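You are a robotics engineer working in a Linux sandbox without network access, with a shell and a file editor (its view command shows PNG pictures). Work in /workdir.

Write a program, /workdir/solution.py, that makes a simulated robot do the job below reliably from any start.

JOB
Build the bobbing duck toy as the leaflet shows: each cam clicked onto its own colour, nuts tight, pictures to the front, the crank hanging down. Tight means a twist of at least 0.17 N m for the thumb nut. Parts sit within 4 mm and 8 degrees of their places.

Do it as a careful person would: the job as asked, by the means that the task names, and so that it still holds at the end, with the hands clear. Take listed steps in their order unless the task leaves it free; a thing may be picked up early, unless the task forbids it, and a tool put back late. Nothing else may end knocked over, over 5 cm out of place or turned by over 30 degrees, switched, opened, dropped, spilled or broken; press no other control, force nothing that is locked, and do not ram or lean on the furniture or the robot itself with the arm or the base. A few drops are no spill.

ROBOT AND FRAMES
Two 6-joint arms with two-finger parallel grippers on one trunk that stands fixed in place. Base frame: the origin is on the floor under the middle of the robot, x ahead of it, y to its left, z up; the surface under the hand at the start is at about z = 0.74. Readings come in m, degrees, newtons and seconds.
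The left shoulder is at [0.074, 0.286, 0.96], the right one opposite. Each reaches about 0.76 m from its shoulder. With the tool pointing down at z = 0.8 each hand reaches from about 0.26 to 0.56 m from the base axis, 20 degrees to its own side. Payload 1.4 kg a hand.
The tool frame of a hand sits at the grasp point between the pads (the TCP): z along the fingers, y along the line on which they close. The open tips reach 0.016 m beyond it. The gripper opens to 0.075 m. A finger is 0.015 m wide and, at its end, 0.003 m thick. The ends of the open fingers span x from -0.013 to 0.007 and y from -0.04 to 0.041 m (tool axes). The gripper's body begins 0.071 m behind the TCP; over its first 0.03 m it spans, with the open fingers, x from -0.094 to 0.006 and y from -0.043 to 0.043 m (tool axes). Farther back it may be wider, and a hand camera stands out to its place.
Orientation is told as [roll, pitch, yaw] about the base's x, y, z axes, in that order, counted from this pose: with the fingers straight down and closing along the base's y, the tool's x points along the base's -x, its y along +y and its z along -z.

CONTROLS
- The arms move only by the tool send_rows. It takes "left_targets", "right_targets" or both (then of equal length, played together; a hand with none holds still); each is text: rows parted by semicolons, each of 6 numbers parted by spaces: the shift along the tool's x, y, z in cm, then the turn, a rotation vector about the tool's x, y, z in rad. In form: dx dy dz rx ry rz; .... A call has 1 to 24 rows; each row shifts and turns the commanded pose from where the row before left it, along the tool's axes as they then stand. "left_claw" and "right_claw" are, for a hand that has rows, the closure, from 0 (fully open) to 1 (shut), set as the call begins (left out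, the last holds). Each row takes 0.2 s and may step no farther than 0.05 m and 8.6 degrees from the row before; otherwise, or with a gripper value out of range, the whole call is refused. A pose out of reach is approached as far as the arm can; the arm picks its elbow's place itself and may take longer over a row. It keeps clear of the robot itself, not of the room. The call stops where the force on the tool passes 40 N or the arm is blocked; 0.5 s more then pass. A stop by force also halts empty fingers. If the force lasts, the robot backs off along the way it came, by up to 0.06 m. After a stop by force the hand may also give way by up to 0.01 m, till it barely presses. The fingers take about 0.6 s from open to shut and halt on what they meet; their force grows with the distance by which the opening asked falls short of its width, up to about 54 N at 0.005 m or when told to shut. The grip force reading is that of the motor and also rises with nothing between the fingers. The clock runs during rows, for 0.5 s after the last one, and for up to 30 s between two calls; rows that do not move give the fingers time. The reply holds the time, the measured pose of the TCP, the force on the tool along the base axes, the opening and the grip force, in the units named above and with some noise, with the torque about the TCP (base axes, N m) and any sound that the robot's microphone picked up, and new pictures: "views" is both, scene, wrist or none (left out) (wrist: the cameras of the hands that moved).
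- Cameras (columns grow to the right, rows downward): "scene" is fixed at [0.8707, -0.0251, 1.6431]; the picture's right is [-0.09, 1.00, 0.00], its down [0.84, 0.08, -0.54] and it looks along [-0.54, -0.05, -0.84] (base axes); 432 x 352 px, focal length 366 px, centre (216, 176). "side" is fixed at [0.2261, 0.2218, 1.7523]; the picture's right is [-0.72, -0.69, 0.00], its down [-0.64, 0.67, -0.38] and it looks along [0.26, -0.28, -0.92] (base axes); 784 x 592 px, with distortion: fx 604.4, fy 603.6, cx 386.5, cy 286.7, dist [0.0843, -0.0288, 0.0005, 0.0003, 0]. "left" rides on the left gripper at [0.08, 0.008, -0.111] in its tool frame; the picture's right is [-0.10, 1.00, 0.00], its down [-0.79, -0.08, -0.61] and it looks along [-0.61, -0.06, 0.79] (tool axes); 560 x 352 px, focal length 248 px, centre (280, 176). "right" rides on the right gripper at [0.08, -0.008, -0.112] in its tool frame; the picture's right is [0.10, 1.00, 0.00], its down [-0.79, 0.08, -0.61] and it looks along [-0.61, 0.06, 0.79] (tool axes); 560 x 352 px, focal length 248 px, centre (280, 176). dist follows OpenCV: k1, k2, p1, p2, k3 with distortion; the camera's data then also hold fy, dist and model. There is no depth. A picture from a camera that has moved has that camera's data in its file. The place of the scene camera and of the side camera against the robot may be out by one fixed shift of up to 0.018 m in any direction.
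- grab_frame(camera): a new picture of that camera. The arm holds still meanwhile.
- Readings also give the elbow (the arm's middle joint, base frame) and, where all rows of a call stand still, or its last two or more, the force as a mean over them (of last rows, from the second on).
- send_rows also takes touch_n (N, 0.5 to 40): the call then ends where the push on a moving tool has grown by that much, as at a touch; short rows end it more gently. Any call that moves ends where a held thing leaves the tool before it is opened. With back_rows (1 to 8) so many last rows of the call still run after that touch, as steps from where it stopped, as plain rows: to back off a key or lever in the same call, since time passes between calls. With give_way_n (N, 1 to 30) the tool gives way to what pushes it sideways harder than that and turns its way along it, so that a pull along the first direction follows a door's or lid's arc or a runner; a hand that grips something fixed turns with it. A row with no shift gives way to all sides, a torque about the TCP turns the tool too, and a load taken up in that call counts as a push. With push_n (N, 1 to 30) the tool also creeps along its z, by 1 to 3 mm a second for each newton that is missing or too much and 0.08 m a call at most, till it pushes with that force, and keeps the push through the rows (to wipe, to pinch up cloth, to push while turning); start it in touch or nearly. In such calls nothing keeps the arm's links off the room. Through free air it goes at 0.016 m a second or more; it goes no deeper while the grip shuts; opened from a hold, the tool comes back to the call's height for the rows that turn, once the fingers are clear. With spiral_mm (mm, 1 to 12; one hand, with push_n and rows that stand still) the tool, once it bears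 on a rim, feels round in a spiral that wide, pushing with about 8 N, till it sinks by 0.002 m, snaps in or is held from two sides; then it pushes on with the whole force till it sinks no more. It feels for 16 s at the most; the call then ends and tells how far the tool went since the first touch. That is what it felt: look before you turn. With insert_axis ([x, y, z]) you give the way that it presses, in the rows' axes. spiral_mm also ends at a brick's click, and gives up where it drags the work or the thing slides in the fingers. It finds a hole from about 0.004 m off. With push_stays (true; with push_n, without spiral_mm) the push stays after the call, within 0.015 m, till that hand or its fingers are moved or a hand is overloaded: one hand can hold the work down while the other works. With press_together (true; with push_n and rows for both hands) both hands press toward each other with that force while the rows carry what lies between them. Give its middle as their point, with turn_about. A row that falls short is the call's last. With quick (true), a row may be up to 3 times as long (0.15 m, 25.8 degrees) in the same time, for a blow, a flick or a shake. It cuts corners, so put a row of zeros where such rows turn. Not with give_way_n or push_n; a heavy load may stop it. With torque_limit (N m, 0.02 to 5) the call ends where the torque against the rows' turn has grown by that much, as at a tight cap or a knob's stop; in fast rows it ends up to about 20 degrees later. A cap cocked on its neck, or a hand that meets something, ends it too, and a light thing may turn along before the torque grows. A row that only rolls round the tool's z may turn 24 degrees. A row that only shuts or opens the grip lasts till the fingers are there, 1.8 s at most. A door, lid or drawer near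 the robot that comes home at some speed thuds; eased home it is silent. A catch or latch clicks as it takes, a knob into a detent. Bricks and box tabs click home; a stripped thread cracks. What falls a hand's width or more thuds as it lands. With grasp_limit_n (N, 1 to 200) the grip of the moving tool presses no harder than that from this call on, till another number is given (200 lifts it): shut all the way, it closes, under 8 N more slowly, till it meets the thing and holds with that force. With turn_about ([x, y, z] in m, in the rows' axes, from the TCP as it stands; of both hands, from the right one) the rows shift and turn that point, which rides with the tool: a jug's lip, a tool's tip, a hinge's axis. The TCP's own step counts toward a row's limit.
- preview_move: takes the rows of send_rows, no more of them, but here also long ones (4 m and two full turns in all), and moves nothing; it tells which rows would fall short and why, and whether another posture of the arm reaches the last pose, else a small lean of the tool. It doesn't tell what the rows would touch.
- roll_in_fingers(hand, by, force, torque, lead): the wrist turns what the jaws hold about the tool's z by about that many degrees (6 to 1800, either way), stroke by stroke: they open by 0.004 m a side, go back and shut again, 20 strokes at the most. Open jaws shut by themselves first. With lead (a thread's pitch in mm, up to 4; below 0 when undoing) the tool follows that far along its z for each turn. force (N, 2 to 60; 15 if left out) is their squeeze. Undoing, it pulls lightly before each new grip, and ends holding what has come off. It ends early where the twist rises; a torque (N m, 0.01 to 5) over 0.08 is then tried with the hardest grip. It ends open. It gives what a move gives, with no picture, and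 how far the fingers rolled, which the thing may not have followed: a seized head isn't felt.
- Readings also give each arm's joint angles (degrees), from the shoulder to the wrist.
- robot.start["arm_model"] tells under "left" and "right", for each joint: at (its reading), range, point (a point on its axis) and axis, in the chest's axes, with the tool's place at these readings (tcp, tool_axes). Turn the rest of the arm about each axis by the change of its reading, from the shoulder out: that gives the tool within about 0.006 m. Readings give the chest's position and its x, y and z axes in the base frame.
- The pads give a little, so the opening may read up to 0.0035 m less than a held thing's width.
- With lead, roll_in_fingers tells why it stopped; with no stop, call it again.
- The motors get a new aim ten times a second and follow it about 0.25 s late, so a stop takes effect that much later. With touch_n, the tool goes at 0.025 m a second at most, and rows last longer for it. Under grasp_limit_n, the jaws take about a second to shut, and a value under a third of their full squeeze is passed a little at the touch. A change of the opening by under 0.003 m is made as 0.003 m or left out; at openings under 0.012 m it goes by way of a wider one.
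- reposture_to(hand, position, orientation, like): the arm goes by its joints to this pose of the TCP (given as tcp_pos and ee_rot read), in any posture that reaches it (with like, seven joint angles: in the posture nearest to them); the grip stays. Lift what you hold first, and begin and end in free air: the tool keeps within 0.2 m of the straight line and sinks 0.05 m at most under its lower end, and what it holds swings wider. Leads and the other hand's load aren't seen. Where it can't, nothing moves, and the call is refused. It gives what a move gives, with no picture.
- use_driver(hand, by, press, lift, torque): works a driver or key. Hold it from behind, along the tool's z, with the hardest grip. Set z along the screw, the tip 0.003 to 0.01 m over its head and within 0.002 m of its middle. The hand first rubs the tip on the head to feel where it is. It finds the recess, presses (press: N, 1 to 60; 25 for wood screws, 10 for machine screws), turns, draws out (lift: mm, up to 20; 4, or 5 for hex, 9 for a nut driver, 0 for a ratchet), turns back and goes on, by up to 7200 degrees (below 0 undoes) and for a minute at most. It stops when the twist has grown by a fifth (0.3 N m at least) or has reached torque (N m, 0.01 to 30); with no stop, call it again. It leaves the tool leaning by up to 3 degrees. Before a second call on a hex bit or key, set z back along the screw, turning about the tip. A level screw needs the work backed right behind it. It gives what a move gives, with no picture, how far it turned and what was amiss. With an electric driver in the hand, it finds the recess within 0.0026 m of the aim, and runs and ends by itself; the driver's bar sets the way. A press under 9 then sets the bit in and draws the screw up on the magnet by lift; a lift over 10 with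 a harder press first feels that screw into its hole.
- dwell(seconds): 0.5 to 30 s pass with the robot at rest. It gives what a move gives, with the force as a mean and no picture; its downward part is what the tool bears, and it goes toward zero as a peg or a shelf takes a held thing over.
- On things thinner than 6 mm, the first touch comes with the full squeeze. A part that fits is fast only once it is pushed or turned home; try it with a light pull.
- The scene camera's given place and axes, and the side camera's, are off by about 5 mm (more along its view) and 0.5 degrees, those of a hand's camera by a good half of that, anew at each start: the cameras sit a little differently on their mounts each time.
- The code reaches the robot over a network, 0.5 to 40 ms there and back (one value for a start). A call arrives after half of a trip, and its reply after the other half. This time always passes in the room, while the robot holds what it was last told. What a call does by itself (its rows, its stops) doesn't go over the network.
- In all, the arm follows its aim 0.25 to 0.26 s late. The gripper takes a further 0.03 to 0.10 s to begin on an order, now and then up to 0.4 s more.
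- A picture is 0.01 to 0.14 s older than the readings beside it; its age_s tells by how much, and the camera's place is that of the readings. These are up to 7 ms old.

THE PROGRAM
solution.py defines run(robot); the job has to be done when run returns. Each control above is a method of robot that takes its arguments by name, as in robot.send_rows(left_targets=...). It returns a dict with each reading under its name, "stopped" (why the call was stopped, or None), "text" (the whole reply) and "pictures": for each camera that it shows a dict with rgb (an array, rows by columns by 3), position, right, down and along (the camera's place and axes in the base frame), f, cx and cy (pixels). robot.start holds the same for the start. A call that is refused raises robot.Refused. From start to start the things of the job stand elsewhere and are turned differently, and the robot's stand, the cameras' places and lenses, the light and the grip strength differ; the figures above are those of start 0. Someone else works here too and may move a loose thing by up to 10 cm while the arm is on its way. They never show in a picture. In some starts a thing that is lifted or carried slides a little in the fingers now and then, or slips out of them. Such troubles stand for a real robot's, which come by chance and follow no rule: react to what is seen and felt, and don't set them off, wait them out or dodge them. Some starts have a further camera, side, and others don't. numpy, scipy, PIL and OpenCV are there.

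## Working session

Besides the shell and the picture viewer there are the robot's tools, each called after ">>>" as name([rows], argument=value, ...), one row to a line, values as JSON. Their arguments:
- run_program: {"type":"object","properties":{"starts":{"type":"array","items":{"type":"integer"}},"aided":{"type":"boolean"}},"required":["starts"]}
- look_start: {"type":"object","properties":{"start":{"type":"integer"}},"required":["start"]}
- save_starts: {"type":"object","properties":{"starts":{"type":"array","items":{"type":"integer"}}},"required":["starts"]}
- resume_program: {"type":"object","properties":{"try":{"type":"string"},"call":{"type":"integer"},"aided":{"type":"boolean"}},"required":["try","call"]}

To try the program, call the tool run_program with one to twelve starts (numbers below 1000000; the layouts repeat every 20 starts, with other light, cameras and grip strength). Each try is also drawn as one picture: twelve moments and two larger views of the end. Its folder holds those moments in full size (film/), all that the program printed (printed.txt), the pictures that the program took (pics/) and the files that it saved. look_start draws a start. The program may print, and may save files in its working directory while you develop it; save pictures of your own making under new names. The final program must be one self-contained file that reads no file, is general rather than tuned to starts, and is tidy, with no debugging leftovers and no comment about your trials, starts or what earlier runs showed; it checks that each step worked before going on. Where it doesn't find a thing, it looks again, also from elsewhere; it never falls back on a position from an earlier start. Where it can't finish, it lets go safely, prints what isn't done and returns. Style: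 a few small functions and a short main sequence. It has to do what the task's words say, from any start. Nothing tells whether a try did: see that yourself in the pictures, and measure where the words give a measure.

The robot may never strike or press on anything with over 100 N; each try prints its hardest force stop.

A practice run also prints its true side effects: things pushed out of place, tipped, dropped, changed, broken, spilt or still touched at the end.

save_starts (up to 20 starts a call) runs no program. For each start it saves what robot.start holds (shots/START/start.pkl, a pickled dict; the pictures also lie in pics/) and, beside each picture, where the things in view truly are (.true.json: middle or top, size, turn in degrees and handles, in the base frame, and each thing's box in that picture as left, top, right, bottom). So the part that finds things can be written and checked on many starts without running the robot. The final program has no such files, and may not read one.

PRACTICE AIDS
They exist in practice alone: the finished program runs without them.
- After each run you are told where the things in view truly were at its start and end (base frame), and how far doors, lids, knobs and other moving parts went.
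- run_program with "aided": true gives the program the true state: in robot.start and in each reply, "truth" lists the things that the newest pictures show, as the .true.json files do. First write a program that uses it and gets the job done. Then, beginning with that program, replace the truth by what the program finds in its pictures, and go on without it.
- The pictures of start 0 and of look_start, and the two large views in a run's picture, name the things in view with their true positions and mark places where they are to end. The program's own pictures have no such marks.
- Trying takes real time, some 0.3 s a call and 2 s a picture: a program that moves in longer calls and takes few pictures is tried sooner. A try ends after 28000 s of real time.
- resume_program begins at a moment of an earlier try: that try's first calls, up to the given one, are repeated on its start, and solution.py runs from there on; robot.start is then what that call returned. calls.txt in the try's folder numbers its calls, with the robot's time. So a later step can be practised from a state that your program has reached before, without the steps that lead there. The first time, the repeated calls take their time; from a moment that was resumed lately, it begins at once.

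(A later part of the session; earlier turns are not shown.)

```bash
cd /workdir && cat src/00_head.py src/10_geometry.py src/20_model.py
```

```text
"""Builds the bobbing duck toy.

Lengths are in millimetres and poses are 4 x 4 matrices. The kit frame has its
origin on the mat under the middle of the toy, x away from the robot, y to the
left and z up.
"""
import contextlib
import functools
import itertools

import cv2
import numpy as np
from scipy.linalg import block_diag
from scipy.optimize import lsq_linear
from scipy.spatial import cKDTree
from scipy.spatial.transform import Rotation
# ------------------------------------------------------------------ geometry

X, Y, Z = np.eye(3)
inverse = np.linalg.inv


def pose(position=(0, 0, 0), rotation=np.eye(3)):
    matrix = np.eye(4)
    matrix[:3, :3], matrix[:3, 3] = rotation, position
    return matrix


def turn(axis, degrees):
    return Rotation.from_rotvec(np.multiply(axis, np.radians(degrees))).as_matrix()


def rotvec(rotation):
    return Rotation.from_matrix(rotation[:3, :3]).as_rotvec()


def apply(matrix, points):
    return np.asarray(points, float) @ matrix[:3, :3].T + matrix[:3, 3]


def nudged(matrix, step):
    """The pose after a shift and a turn (six numbers) along its own axes."""
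    return matrix @ pose(step[:3], Rotation.from_rotvec(step[3:]).as_matrix())


def difference(start, end):
    """The six numbers that nudge one pose into another."""
    relative = inverse(start) @ end
    return np.r_[relative[:3, 3], rotvec(relative)]


def shifted(matrix, shift):
    return pose(shift) @ matrix


def tilted(point, degrees):
    return pose(point, turn(Y, degrees)) @ pose(np.negative(point))


def rectangle(u, v, width, height):
    return [(u + a * width / 2, v + b * height / 2) for a, b in ((-1, -1), (1, -1), (1, 1), (-1, 1))]


def arc(u, v, radii, first, last, count):
    angles = np.radians(np.linspace(first, last, count))
    return [tuple(point) for point in np.c_[np.cos(angles), np.sin(angles)] * radii + (u, v)]


def circle(u, v, radius, sides=20):
    return arc(u, v, radius, 0, 360, sides + 1)[:-1]


def mirrored(half):
    """An outline from its half with positive first coordinates."""
    return list(half) + [(-u, v) for u, v in half[::-1] if u > 1e-6]


def wound(outline, sense):
    outline = np.array(outline, float)
    u, v = outline.T
    return outline if sense * (u @ np.roll(v, -1) - v @ np.roll(u, -1)) > 0 else outline[::-1]


class Shape:
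    """A body made of lofts: corners, flat faces and the edges between them."""

    def __init__(self):
        self.corners = np.zeros((0, 3))
        self.edges = np.zeros((0, 4), int)
        self.normals = np.zeros((0, 3))
        self.loops, self.paints = [], []

    def add_face(self, loops, normal, paint):
        self.loops.append(loops)
        self.normals = np.vstack([self.normals, normal / np.linalg.norm(normal)])
        self.paints.append(paint)
        return len(self.loops) - 1

    def add_walls(self, rings, caps, paint):
        """Joins rings of as many corners each, from one cap to the other."""
        count = len(rings[0])
        numbers = len(self.corners) + np.arange(count * len(rings)).reshape(-1, count)
        self.corners = np.vstack([self.corners, *rings])
        self.loops[caps[0]].append(numbers[0])
        self.loops[caps[1]].append(numbers[-1])
        below = np.full(count, caps[0])
        for lower, upper in zip(numbers, numbers[1:]):
            loops = np.c_[lower, np.roll(lower, -1), np.roll(upper, -1), upper]
            a, b, c, d = self.corners[loops.T]
            walls = np.array([self.add_face([loop], normal, paint) for loop, normal in zip(loops, np.cross(c - a, d - b))])
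            self.edges = np.r_[self.edges, np.c_[loops[:, :2], walls, below], np.c_[loops[:, 1:3], walls, np.roll(walls, -1)]]
            below = walls
        self.edges = np.r_[self.edges, np.c_[loops[:, 2:], below, np.full(count, caps[1])]]

    def loft(self, axes, sections, paint, holes=(), ends=None):
        """Adds outlines that are drawn in two axes, each at its level along the third."""
        frame = np.eye(3)[["xyz".index(name) for name in axes]]
        caps = [self.add_face([], sign * frame[2], end) for sign, end in zip((-1, 1), ends or (paint, paint))]

        def ring(level, outline, sense):
            return np.c_[wound(outline, sense * np.linalg.det(frame)), np.full(len(outline), level)] @ frame

        self.add_walls([ring(level, outline, 1) for level, outline in sections], caps, paint)
        for hole in holes:
            self.add_walls([ring(sections[end][0], hole, -1) for end in (0, -1)], caps, "hole")
        return self

    def prism(self, axes, outline, low, high, paint, holes=(), ends=None):
        return self.loft(axes, [(low, outline), (high, outline)], paint, holes, ends)

    def box(self, x, y, length_x, length_y, low, high, paint, holes=(), ends=None):
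        return self.prism("xyz", rectangle(x, y, length_x, length_y), low, high, paint, holes, ends)

    def cloud(self, spacing):
        """Points all over the four-cornered faces."""
        points = [self.corners]
        for loop in (loops[0] for loops in self.loops if len(loops[0]) == 4):
            a, b, c, d = self.corners[loop]
            lengths = np.linalg.norm([[b - a, c - d], [d - a, c - b]], axis=2).max(1)
            s, t = (grid.reshape(-1, 1) for grid in np.meshgrid(*(np.linspace(0, 1, int(n / spacing) + 2) for n in lengths)))
            points.append((a + (b - a) * s) * (1 - t) + (d + (c - d) * s) * t)
        points = np.concatenate(points)
        return points[np.unique(np.round(points / spacing * 2), axis=0, return_index=True)[1]]


@functools.lru_cache(maxsize=None)
def cloud_of(shape):
    return shape.cloud(4)
# ----------------------------------------------------------------- the things

MAT_HEIGHT = 749.0
MAT_X, MAT_Y = (-180, 160), (-380, 380)
GRID_LINES = np.array([((x, MAT_Y[0], 0), (x, MAT_Y[1], 0)) for x in range(-170, 160, 20)]
                      + [((MAT_X[0], y, 0), (MAT_X[1], y, 0)) for y in range(-370, 380, 20)], float).swapaxes(0, 1)
STUDS = ((16, 80), (16, -80))
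SEATS = {"red": 45, "green": 0, "blue": -45}
CAMS = {"red": ((17.9, 17.9), 6.0, 14.4), "green": ((22.0, 15.9), 0.0, 12.3), "blue": ((18.9, 18.9), -5.0, 15.5)}
BASE_TOP, AXLE, DECK_BOTTOM, DECK_TOP, STUD_TOP = 18.0, 54.0, 88.0, 104.0, 118.0
RACK_TOP, TAB, ROD_LENGTH, SOCKET, THREAD = 15.0, 13.0, 78.0, 12.5, 6.0
QUARTER = pose(rotation=turn(Z, 90))
FINGER_SECTIONS = ((-71, -90, 3, 24.5), (-60, -89, 3, 24.5), (-49.8, -65.2, 2, 23.8), (-40, -51.2, 1.7, 20),
                   (-26, -40.4, 1.4, 14.05), (-10.4, -28.1, 0.8, 7.55), (3, -16.3, 0, 5.2), (16, -4.3, 0, 2.8))
FULL_OPENING, PAD = 75.1, np.array([0.0, 0.0, 9.0])


def finger_shape(side):
    return Shape().loft("xyz", [(z, [(x, side * y) for x, y in ((heel, inner), (6.1, inner), (6.1, outer), (heel, outer))])
                                for z, heel, inner, outer in FINGER_SECTIONS], "finger")


FINGERS = {side: finger_shape(side) for side in (1, -1)}
PALM = Shape().box(-44, 0, 100, 86, -101, -71, "finger").box(-44, 0, 60, 60, -150, -101, "finger")
WRIST = Shape().box(-44, 0, 90, 90, -260, -150, "finger").box(28, 0, 84, 24, -130, -118, "finger")
WRIST.box(89, 0, 38, 48, -140, -101, "finger")


SHELF_FRONT, SHELF_TOP = 160.0, 895.0


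def shelf_shape():
    """The robot's own stand, in the base frame."""
    shape = Shape().box(0, 0, 2 * SHELF_FRONT, 1100, 0, SHELF_TOP, "finger")
    for y in (300, -300):
        shape.prism("xyz", circle(60, y, 65), 895, 1030, "finger")
    return shape


def racks_shape():
    shape = Shape().box(125, 270, 26, 190, 0, RACK_TOP, "wood").box(125, -270, 26, 170, 0, RACK_TOP, "wood")
    for x in (-80, -10, 55):
        shape.box(x, 270, 22, 190, 0, RACK_TOP, "wood")
    fork = np.add(mirrored([(16, 0), (16, 46), (5.4, 46), (5.4, 35)]), (120, 0))
    for y in (115, -85):
        shape.prism("xzy", fork, y - 4.5, y + 4.5, "wood")
    return shape


def base_shape():
    shape = Shape().box(5, 0, 80, 250, 0, BASE_TOP, "wood", [rectangle(0, y, 41, 9.3) for y in (100, -100)])
    slots = [rectangle(-48, y, 4.5, length) for y, length in ((0, 23), (72, 14), (-72, 14))]
    shape.box(-48.5, 0, 27, 250, 0, BASE_TOP, "wood", slots, ("wood", "grass"))
    for stud in STUDS:
        shape.prism("xyz", circle(*stud, 2.9, 12), BASE_TOP, STUD_TOP, "steel")
    return shape


def cheek_shape():
    half = [(20, -TAB), (20, 0), (29, 0), (29, 70), (8.3, 70), (5.35, 66), (5.35, 31)]
    return Shape().prism("xzy", mirrored(half), -4.5, 4.5, "wood")


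def shaft_shape():
    shape = Shape()
    for low, high in ((-94.7, -50.6), (-39.4, -5.6), (5.6, 39.4), (50.6, 94.7)):
        shape.prism("xzy", circle(0, 0, 6.9), low, high, "wood")
    for colour, y in SEATS.items():
        shape.prism("xzy", rectangle(0, 0, 10, 10), y - 5.6, y + 5.6, colour)
    shape.prism("xzy", circle(0, 0, 5), 94.7, 110, "wood").prism("xzy", circle(0, 0, 5), -110, -94.7, "wood")
    shape.prism("xzy", arc(0, 0, 7.9, 0, 180, 9) + arc(0, -22, 7.9, 180, 360, 9), -117, -110, "wood")
    return shape.prism("xzy", circle(0, -22, 6.7), -141, -117, "red")


def cam_shape(colour):
    radii, middle, foot = CAMS[colour]
    rim = arc(0, middle, radii, -np.degrees(np.arcsin(foot / radii[1])), 90, 12)
    slot = [(5.25, 5.1), (5.25, middle - foot + 2), (6.5, middle - foot)]
    return Shape().prism("xzy", mirrored(slot + rim), -5, 5, colour)


def deck_shape():
    holes = [circle(*stud, 3.65, 12) for stud in STUDS] + [rectangle(0, y, 11, 11) for y in SEATS.values()]
    holes += [rectangle(19, 0, 4.6, 51.2), rectangle(-19, 0, 4.6, 37.3)]
    return Shape().box(0, 0, 58, 224, 0, DECK_TOP - DECK_BOTTOM, "wood", holes, ("wood", "pond"))


def nut_shape():
    shape = Shape().prism("xyz", circle(0, 0, 6.5, 12), 0, 4, "olive")
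    return shape.prism("xyz", circle(0, 0, 12.85, 12), 4, 14, "olive", [circle(0, 0, 3.1, 12)], ("olive", "brass"))


def card_shape(half, tab, paint):
    outline = mirrored([(tab / 2, -TAB), (tab / 2, 0)] + half)
    return Shape().prism("yzx", outline, -2, 2, "card", ends=(paint, "card"))


def wave_shape(length, height, teeth, tab, paint):
    crest = [(length / 2 * (1 - i / teeth), height - 5 * (i % 2)) for i in range(teeth + 1)]
    return card_shape([(length / 2, 0)] + crest, tab, paint)


def frog_shape():
    half = [(20, 0), (22.8, 3.5), (20.5, 6.5), (15.5, 7.8), (16.6, 13), (15.8, 19), (13, 24)]
    return card_shape(half + arc(8, 27.3, 5.3, -10, 160, 6) + [(0, 28.3)], 22, "leaf")


def bulrush_shape():
    side = [(13, 0), (15, 32), (11.3, 32), (12.6, 41)] + arc(10, 48.5, (3.9, 9), -30, 210, 7) + [(7, 41), (5.7, 32)]
    return card_shape(side + [(2.9, 32), (2.9, 55)] + arc(0, 62.5, (3.9, 9), -20, 90, 4), 13, "leaf")


def rod_shape():
    return Shape().box(0, 0, 10, 10, 0, ROD_LENGTH, "oak")


def duck_shape():
    breast = [(11, 0), (14.5, 3.5), (15.8, 8.5), (14.7, 13), (11.5, 16.5), (14.3, 18.8), (16, 21.4)]
    head = [(20.5, 22), (22.5, 23.6), (20.5, 25.2)] + arc(8.3, 24.4, 8.2, 10, 215, 10)
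    back = [(-4, 18.8), (-11, 16.3), (-18.6, 21.7), (-15.3, 6.5), (-13.8, 3), (-11, 0)]
    return Shape().prism("yzx", breast + head + back, -8.5, 8.5, "yellow")


class Body:
    """A thing in the room; its pose is None as long as it has not been found."""

    def __init__(self, name, shape, place=None):
        self.name, self.shape, self.pose, self.goal = name, shape, place, np.eye(4)


class Part(Body):
    """A part of the toy: what it sits on, its place on the base, how far it slides in, and where it can be held.

    A grip is a point, a closing direction and a width.
    """

    def __init__(self, name, shape, parent, goal, depth, grips, turns=1, rack=None):
        super().__init__(name, shape, rack)
        self.kind = name.split()[-1]
        self.parent, self.goal, self.depth, self.grips, self.rack = parent, pose(goal), depth, grips, rack
        self.symmetries = [pose(rotation=turn(Z, 360 * i / turns)) for i in range(turns)]
        self.mounted, self.last_seen = False, None

    def lose(self):
        self.last_seen, self.pose, self.mounted = self.pose[:3, 3], None, False

    def homes(self):
        """The poses that are right for the part, on what it sits on."""
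        return [inverse(self.parent.goal) @ self.goal @ symmetry for symmetry in self.symmetries]


def frame_parts(base):
    cheek_grips = [((0, 0, z), X, 58) for z in (58, 45)] + [((x, 0, 58), Y, 9) for x in (17, -17)]
    cheeks = [Part(f"{side} cheek", cheek_shape(), base, (0, 100 * sign, BASE_TOP), TAB, cheek_grips, 2,
                   pose((125, 270 + 50 * sign, RACK_TOP)) @ QUARTER) for side, sign in (("right", -1), ("left", 1))]
    shaft_grips = [((0, y, 0), turn(Y, lean) @ X, 13.8) for lean in (0, -15, 15, -30, -45) for y in (-22, 22)]
    shaft = Part("crank shaft", shaft_shape(), base, (0, 0, AXLE), 39, shaft_grips, 1, pose((120, 15, 40)))
    cams = []
    for colour, y in reversed(SEATS.items()):
        radii, middle, foot = CAMS[colour]
        grips = [((0, side, middle), X, 2 * radii[0]) for side in (0, 3, -3)]
        cams.append(Part(f"{colour} cam", cam_shape(colour), shaft, (0, y, AXLE), 5 + foot - middle, grips, 2))
    deck = Part("pond deck", deck_shape(), base, (0, 0, DECK_BOTTOM), STUD_TOP - DECK_BOTTOM, [((0, 0, 10), X, 58)], 1,
                pose((-135, 0, 0)))
    nut_grips = [((0, 0, 10), turn(Z, 15 + 30 * i) @ X, 25) for i in range(6)]
    nuts = [Part(f"{side} nut", nut_shape(), base, (*stud, DECK_TOP), STUD_TOP - DECK_TOP, nut_grips, 12)
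            for side, stud in zip(("left", "right"), STUDS)]
    return [*cheeks, shaft, *cams, deck, *nuts], deck


def scenery_parts(base, deck):
    waves = [Part(f"{paint} wave", wave_shape(length, height, teeth, tab, paint), deck, (x, 0, DECK_TOP), TAB,
                  [((0, 0, height - 7), X, 4)], 1, pose((rack, 290, RACK_TOP)))
             for paint, x, rack, length, height, teeth, tab in (("teal", -19, -10, 150, 19, 7, 36), ("navy", 19, 55, 112, 30, 5, 50))]
    rods, ducks = [], []
    for (colour, y), rack in zip(SEATS.items(), (-210, -270, -330)):
        foot = AXLE + CAMS[colour][1] + CAMS[colour][0][1]
        grips = [((0, 0, ROD_LENGTH - 12), axis, 10) for axis in (X, Y)]
        rods.append(Part(f"{colour} cam's rod", rod_shape(), deck, (0, y, foot), DECK_TOP - foot, grips, 4, pose((125, rack, 1))))
        grips = [((0, 0, 12), X, 17), ((4, 0, 9), Y, 31), ((-4, 0, 9), Y, 31)]
        ducks.append(Part(f"{colour} cam's duck", duck_shape(), rods[-1], (0, y, foot + ROD_LENGTH - SOCKET), SOCKET, grips))
    rushes = [Part(f"{side} bulrush", bulrush_shape(), base, (-48, 72 * sign, BASE_TOP), TAB, [((0, 0, 63), X, 4)], 1,
                   pose((-80, 270 + 65 * sign, RACK_TOP))) for side, sign in (("right", -1), ("left", 1))]
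    grips = [((0, y, z), X, 4) for y, z in ((0, 24), (8, 28), (-8, 28))]
    frog = Part("card frog", frog_shape(), base, (-48, 0, BASE_TOP), TAB, grips, 1, pose((-80, 270, RACK_TOP)))
    return [*waves, *rods, *ducks, *rushes, frog]


def kit_parts(base):
    """The parts in the order of the leaflet."""
    frame, deck = frame_parts(base)
    return frame + scenery_parts(base, deck)
```

```bash
cd /workdir && cat src/30_vision.py src/31_edges.py src/32_fit.py
```

```text
# -------------------------------------------------------------------- vision

WIDTH, HEIGHT = 560, 352
NEAR = 12.0
PAINTS = {"mat": (110, 150, 142), "wood": (235, 210, 160), "table": (235, 195, 135),
          "grass": (180, 230, 135), "pond": (165, 220, 238), "hole": (80, 60, 40),
          "steel": (170, 165, 150), "red": (205, 70, 62), "green": (75, 170, 88),
          "blue": (62, 108, 190), "yellow": (240, 182, 50), "brass": (220, 180, 70),
          "teal": (55, 135, 148), "navy": (45, 85, 155), "leaf": (62, 130, 60),
          "olive": (105, 125, 65), "card": (190, 192, 182), "oak": (205, 165, 105),
          "finger": (55, 55, 58)}


class Photo:
    """A picture of a hand camera, with the camera's pose in the kit frame."""

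    def __init__(self, picture, place):
        self.rgb = picture["rgb"].astype(np.float32)
        self.focal = picture["f"]
        self.centre = np.array([picture["cx"], picture["cy"]]) - 0.5
        self.pose = place

    def pixels(self, local):
        return local[..., :2] / local[..., 2:] * self.focal + self.centre

    def project(self, points):
        return self.pixels(apply(inverse(self.pose), points))

    def rays(self, pixels):
        flat = (np.asarray(pixels, float) - self.centre) / self.focal
        return np.concatenate([flat, np.ones_like(flat[..., :1])], axis=-1)

    def on_level(self, pixels, height):
        """Where the rays through the pixels meet a level plane."""
        rays = self.rays(pixels) @ self.pose[:3, :3].T
        return self.pose[:3, 3] + rays * (height - self.pose[2, 3]) / rays[..., 2:]

    def colours(self, pixels):
        return cv2.remap(self.rgb, pixels.astype(np.float32), None, cv2.INTER_LINEAR,
                         borderMode=cv2.BORDER_REPLICATE)


def clipped(loop):
    """The part of a loop that lies in front of the camera."""
    if loop[:, 2].min() >= NEAR:
        return loop
    kept = []
    for a, b in zip(loop, np.roll(loop, -1, axis=0)):
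        if a[2] >= NEAR:
            kept.append(a)
        if (a[2] >= NEAR) != (b[2] >= NEAR):
            kept.append(a + (b - a) * (NEAR - a[2]) / (b[2] - a[2]))
    return np.array(kept).reshape(-1, 3)


class Drawing:
    """What a photo should show: the face and the body at every pixel."""

    def __init__(self, photo, bodies):
        self.photo = photo
        self.nearness = np.zeros((HEIGHT, WIDTH), np.float32)
        self.face = np.zeros((HEIGHT, WIDTH), np.int32)
        planes, colours, names, paints = [np.zeros(3)], [PAINTS["table"]], [""], ["table"]
        for body in bodies:
            shape, local = body.shape, inverse(photo.pose) @ body.pose
            corners, normals = apply(local, shape.corners), shape.normals @ local[:3, :3].T
            offsets = (normals * corners[[loops[0][0] for loops in shape.loops]]).sum(1)
            light = 0.62 + 0.38 * (shape.normals @ body.pose[2, :3]).clip(-0.3, 1)
            for i in np.flatnonzero(offsets < -1e-3):
                plane = normals[i] / offsets[i]
                if self.fill([clipped(corners[loop]) for loop in shape.loops[i]], plane, len(planes)):
                    planes.append(plane)
                    colours.append(np.multiply(PAINTS[shape.paints[i]], light[i]))
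                    names.append(body.name)
                    paints.append(shape.paints[i])
        self.planes, self.colours = np.array(planes), np.array(colours, float)
        self.names, self.paints = np.array(names), np.array(paints)

    def fill(self, loops, plane, number):
        loops = [self.photo.pixels(loop) for loop in loops if len(loop) > 2]
        if not loops:
            return False
        left, top = np.maximum(np.floor(loops[0].min(0)), 0).astype(int)
        right, bottom = np.minimum(np.ceil(loops[0].max(0)) + 1, (WIDTH, HEIGHT)).astype(int)
        if right <= left or bottom <= top:
            return False
        inside = np.zeros((bottom - top, right - left), np.uint8)
        cv2.fillPoly(inside, [np.round((loop - (left, top)) * 16).astype(np.int32) for loop in loops], 1, shift=4)
        u = (np.arange(left, right) - self.photo.centre[0]) / self.photo.focal
        v = (np.arange(top, bottom) - self.photo.centre[1]) / self.photo.focal
        nearness = np.minimum(plane[0] * u + (plane[1] * v + plane[2])[:, None], 1 / NEAR)
        window = np.s_[top:bottom, left:right]
        nearer = (inside > 0) & (nearness > self.nearness[window])
        self.nearness[window][nearer] = nearness[nearer]
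        self.face[window][nearer] = number
        return True

    def face_at(self, pixels):
        u, v = np.moveaxis(np.round(pixels).astype(int), -1, 0)
        return self.face[v.clip(0, HEIGHT - 1), u.clip(0, WIDTH - 1)]

    def mask(self, *names):
        return np.isin(self.names, names)[self.face]
class Edges:
    """Points on the visible edges of a body, and how well the photo fits beside each."""

    STEP = 0.5

    def __init__(self, drawing, body, reach, spacing=4.0):
        self.photo, self.body = drawing.photo, body
        found = [outline_points(drawing, body, spacing)]
        found += [grid_points(drawing, 2 * spacing)] if body.name == "mat" and reach <= 6 else []
        self.points, self.across, self.contrast = (np.concatenate(column) for column in zip(*found))
        self.pixels = self.photo.project(self.points)
        self.offsets = np.arange(-reach, reach + self.STEP / 2, self.STEP)
        self.response = self.responses() if len(self.points) else np.zeros((0, len(self.offsets)))

    def responses(self):
        """The strength of the expected step, or of a grid line, at each offset across an edge."""
        offsets = np.arange(-3, len(self.offsets) + 3) * self.STEP + self.offsets[0]
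        spots = self.pixels[:, None] + offsets[:, None] * self.across[:, None]
        along = (self.across @ [[0, 1], [-1, 0]])[:, None]
        profile = np.mean([self.photo.colours(spots + k * along) for k in (-2, -1, 0, 1, 2)], axis=0)
        size = np.linalg.norm(self.contrast, axis=1)
        slope = (profile[:, 5:-1] + profile[:, 4:-2] - profile[:, 2:-4] - profile[:, 1:-5]) / 3
        signed = np.einsum("nlc,nc->nl", slope, self.contrast / np.maximum(size, 1e-9)[:, None])
        step = np.maximum(signed * (size[:, None] > 45), 0.5 * np.linalg.norm(slope, axis=2))
        grey = profile.mean(2)
        line = 1.5 * (2 * grey[:, 3:-3] - grey[:, :-6] - grey[:, 6:]) * (np.abs(grey[:, :-6] - grey[:, 6:]) < 10)
        return np.maximum(np.where(size[:, None] > 0, step, line), 0)

    def peaks(self, count=3):
        """The best few offsets for each point, and how much each is to be believed."""
        before, middle, after = self.response[:, :-2], self.response[:, 1:-1], self.response[:, 2:]
        height = np.where((middle > before) & (middle >= after), middle, 0)
        best = np.argsort(-height, axis=1)[:, :count]
        before, middle, after, height = (np.take_along_axis(a, best, 1) for a in (before, middle, after, height))
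        fraction = 0.5 * (before - after) / np.minimum(before - 2 * middle + after, -1e-6)
        belief = height ** 2 / (height ** 2 + 10 ** 2) * (height / np.maximum(height[:, :1], 1e-6)) ** 0.5
        return self.offsets[best + 1] + self.STEP * fraction.clip(-1, 1), belief

    def found(self):
        """Which of the points lie on an edge in the photo."""
        offsets, belief = self.peaks()
        return ((np.abs(offsets) < 1.2) & (belief > 0.2)).any(1)

    def slopes(self, pivot):
        """How far each point moves across its edge for a nudge of the pivot."""
        local = apply(inverse(self.photo.pose), self.points)
        pull = np.c_[self.across, -(self.across * local[:, :2]).sum(1) / local[:, 2]]
        pull = (pull * self.photo.focal / local[:, 2:]) @ self.photo.pose[:3, :3].T @ pivot[:3, :3]
        return np.c_[pull, np.cross(apply(inverse(pivot), self.points), pull)]


def spaced_points(photo, starts, ends, spacing):
    """Points along segments, evenly spaced in the photo, with the direction across them."""
    to_camera = inverse(photo.pose)
    a, b = apply(to_camera, starts), apply(to_camera, ends)
    low, high = np.zeros(len(a)), np.ones(len(a))
    side, rise = (np.array([WIDTH, HEIGHT]) / 2 - 4) / photo.focal
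    for plane, least in (((1, 0, side), 0), ((-1, 0, side), 0), ((0, 1, rise), 0), ((0, -1, rise), 0), (Z, 2 * NEAR)):
        first, second = a @ plane - least, b @ plane - least
        crossing = first / np.where(first == second, 1e-9, first - second)
        low = np.where(first < 0, np.maximum(low, np.where(second < 0, 1, crossing)), low)
        high = np.where(second < 0, np.minimum(high, crossing), high)
    seen = low < high
    a, b = (a + (b - a) * low[:, None])[seen], (a + (b - a) * high[:, None])[seen]
    span = photo.pixels(b) - photo.pixels(a)
    length = np.linalg.norm(span, axis=1)
    counts = np.where(length > 1.5, np.maximum(np.floor(length / spacing - 0.3), 1), 0).astype(int)
    index = np.repeat(np.arange(len(a)), counts)
    part = ((np.arange(len(index)) - np.repeat(np.cumsum(counts) - counts, counts) + 1) / (counts[index] + 1))[:, None]
    near, far = (1 - part) / a[index, 2:], part / b[index, 2:]
    return (a[index] * near + b[index] * far) / (near + far), (span[index] / length[index, None]) @ [[0, 1], [-1, 0]]


def outline_points(drawing, body, spacing):
    """The visible creases and silhouettes of a body, with the step in colour across them."""
    photo, name, shape, place = drawing.photo, body.name, body.shape, body.pose
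    corners, normals = apply(place, shape.corners), shape.normals @ place[:3, :3].T
    start, end, one, other = shape.edges.T
    sight = corners[start] - photo.pose[:3, 3]
    front, back = (sight * normals[one]).sum(1) < 0, (sight * normals[other]).sum(1) < 0
    crease = (normals[one] * normals[other]).sum(1) < 0.8
    drawn = (front != back) | (front & crease)
    local, across = spaced_points(photo, corners[start[drawn]], corners[end[drawn]], spacing)
    pixels = photo.pixels(local)
    sides = [drawing.face_at(pixels + sign * 1.6 * across) for sign in (-1, 1)]
    gaps = np.array([((drawing.planes[side] * local).sum(1) - 1) * local[:, 2] for side in sides])
    own = np.array([drawing.names[side] == name for side in sides])
    contrast = drawing.colours[sides[1]] - drawing.colours[sides[0]]
    keep = (gaps < np.where(own, 3.0, 0.6)).all(0) & (own & (np.abs(gaps) < 3)).any(0)
    keep &= np.linalg.norm(contrast, axis=1) > 8
    for sign in (-1, 1):
        keep &= (drawing.paints[drawing.face_at(pixels + sign * 4 * across)] != "finger") | name.startswith("finger")
    return apply(photo.pose, local[keep]), across[keep], contrast[keep]


def grid_points(drawing, spacing):
    """The points of the mat's grid lines that lie open and near enough to be seen."""
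    photo = drawing.photo
    local, across = spaced_points(photo, *GRID_LINES, spacing)
    pixels = photo.pixels(local)
    points = apply(photo.pose, local)
    keep = np.linalg.norm(photo.on_level(pixels + across, 0) - points, axis=1) < 2.2
    for k in (-5, 0, 5):
        keep &= drawing.paints[drawing.face_at(pixels + k * across)] == "mat"
    return points[keep], across[keep], np.zeros((keep.sum(), 3))


def covariance(shifts, degrees):
    return np.diag(np.square(np.r_[np.broadcast_to(shifts, 3), np.radians(np.broadcast_to(degrees, 3))]))


def about(pivot, spread):
    """A spread that is given about a pivot, about the origin of the frame that the pivot stands in."""
    lever = np.kron(np.eye(2), pivot[:3, :3])
    lever[:3, 3:] = np.cross(pivot[:3, 3], pivot[:3, :3].T).T
    return lever @ spread @ lever.T


def level(body, spread):
    """A spread that is given in the kit's axes, in those of a body."""
    return about(pose(rotation=body.pose[:3, :3].T), spread)


class Guess:
    """The uncertain pose of a body, with the things that move along with it."""

    def __init__(self, body, spread, riders=()):
        self.body, self.spread, self.movers = body, spread, [body, *riders]
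        self.total, self.doubt = np.zeros(6), spread

    def state(self):
        return [mover.pose for mover in self.movers], self.total, self.doubt

    def restore(self, state):
        poses, self.total, self.doubt = state
        for mover, place in zip(self.movers, poses):
            mover.pose = place

    def nudge(self, step):
        change = nudged(self.body.pose, step) @ inverse(self.body.pose)
        for mover in self.movers:
            mover.pose = change @ mover.pose
        self.total = self.total + step

    def surprise(self):
        """How far the body has been moved, in standard deviations."""
        return np.sqrt(self.total @ inverse(self.spread) @ self.total)

    def sense(self, body, photo):
        """One if a nudge moves the body before the camera, minus one if it moves the camera."""
        return (body in self.movers) - (photo in self.movers)

    def slopes(self, edges):
        return self.sense(edges.body, edges.photo) * edges.slopes(self.body.pose)


def rough_step(sets, guess, share, random, tries=1200):
    """The nudge that brings most edges onto a likely place, searched over a share of the spread."""
    root = np.linalg.cholesky(guess.spread) * share
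    slopes = np.concatenate([guess.slopes(edges) for edges in sets]) @ root
    response = np.concatenate([edges.response for edges in sets])
    thinned = np.s_[::max(1, len(slopes) // 300)]
    slopes, merit = slopes[thinned], (response / (response + 20)).astype(np.float32)[thinned]
    rows, middle = np.arange(len(slopes)), merit.shape[1] // 2
    trials = np.r_[np.zeros((1, 6)), random.normal(size=(2 * tries, 6))]
    scale = inverse(np.linalg.cholesky(slopes.T @ slopes / len(slopes) + np.eye(6) * 4.0))
    for blur in (4.0, 3.0, 2.0, 1.2, 0.8):
        width = 2 * round(blur) + 1
        soft = cv2.blur(cv2.dilate(merit, np.ones((1, width))), (width, 1))
        soft = np.pad(soft - soft.mean(1, keepdims=True), ((0, 0), (1, 1)))
        columns = np.round(trials @ slopes.T / Edges.STEP).astype(int) + middle + 1
        score = soft[rows, columns.clip(0, soft.shape[1] - 1)].mean(1) - 0.003 * (trials ** 2).sum(1)
        best = trials[np.argsort(-score)[:tries // 15]]
        trials = np.r_[best, np.repeat(best, 14, axis=0) + 0.5 * blur * random.normal(size=(14 * len(best), 6)) @ scale]
    return root @ best[0]


def fine_step(sets, guesses, widths):
    """Nudges all the guesses together onto the edges, and notes how sure each of them is then."""
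    slopes = np.concatenate([np.hstack([guess.slopes(edges) for guess in guesses]) for edges in sets])
    offsets, belief = (np.concatenate(column) for column in zip(*(edges.peaks() for edges in sets)))
    prior = block_diag(*(inverse(guess.spread) for guess in guesses))
    expected = -np.concatenate([guess.total for guess in guesses])
    step = np.zeros(len(prior))
    for width in np.repeat(widths, 3):
        share = belief * np.exp(-0.5 * ((offsets - (slopes @ step)[:, None]) / width) ** 2)
        share *= belief / (share.sum(1, keepdims=True) + 0.15) / (2 * width) ** 2
        doubt = inverse((slopes.T * share.sum(1)) @ slopes + prior)
        step = doubt @ (slopes.T @ (share * offsets).sum(1) + prior @ expected)
    for guess, first in zip(guesses, range(0, len(step), 6)):
        guess.nudge(step[first:first + 6])
        guess.doubt = doubt[first:first + 6, first:first + 6]


class View:
    """A photo, and a model of the room that is brought into line with it by the edges of its bodies."""

    def __init__(self, photo, bodies):
        self.photo, self.bodies, self.found = photo, bodies, {}
        self.random = np.random.default_rng(0)
        self.redraw()

    def redraw(self):
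        self.drawing = Drawing(self.photo, self.bodies)

    def edges(self, bodies, reach):
        return [Edges(self.drawing, body, reach, 2.5 if isinstance(body, Part) else 4.0) for body in bodies]

    def share(self, *bodies):
        """The share of the bodies' edges that the photo bore out at their last fit; a bad one among them tells."""
        hits, counts = np.array([(self.found[body].sum(), len(self.found[body])) for body in bodies]).T
        weights = 150 / np.maximum(counts, 150)
        return min(hits @ weights / (counts @ weights + 5), ((hits + 20) / (counts + 20)).min() + 0.15)

    def roughly(self, guess, watched):
        bodies = [body for body in watched if guess.sense(body, self.photo)]
        slopes = np.concatenate([guess.slopes(edges) for edges in self.edges(bodies, 1)])
        if len(slopes) < 12:
            return
        scatter = np.sqrt(np.percentile(((slopes @ guess.spread) * slopes).sum(1), 80))
        for share in (1.0, 0.4, 0.15):
            if scatter * share > 1.2:
                sets = self.edges(bodies, int(np.clip(3 * scatter * share, 7, 40)))
                if sum(len(edges.points) for edges in sets) >= 12:
                    guess.nudge(rough_step(sets, guess, share, self.random))
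                    self.redraw()

    def attempt(self, guesses, watched):
        self.redraw()
        for guess in guesses:
            self.roughly(guess, watched)
        for reach, widths in ((5, (1.8, 1.1)), (3, (1.0, 0.6))):
            fine_step(self.edges(watched, reach), guesses, widths)
            self.redraw()
        self.found = self.found | {edges.body: edges.found() for edges in self.edges(watched, 3)}
        return self.share(*watched)

    def fit(self, guesses, watched, least, tries=1):
        """Keeps the best of some attempts if it bears out enough of the edges; else nothing is changed."""
        before, best = [guess.state() for guess in guesses], None
        for _ in range(tries):
            share = self.attempt(guesses, watched)
            if best is None or share > best[0]:
                best = share, self.found, [guess.state() for guess in guesses]
            if best[0] > least + 0.12:
                break
            for guess, state in zip(guesses, best[2]):
                guess.restore(state)
                guess.nudge(self.random.multivariate_normal(np.zeros(6), 0.5 * guess.spread))
        share, self.found, after = best
        for guess, state in zip(guesses, after if share > least else before):
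            guess.restore(state)
        self.redraw()
        return share > least
```

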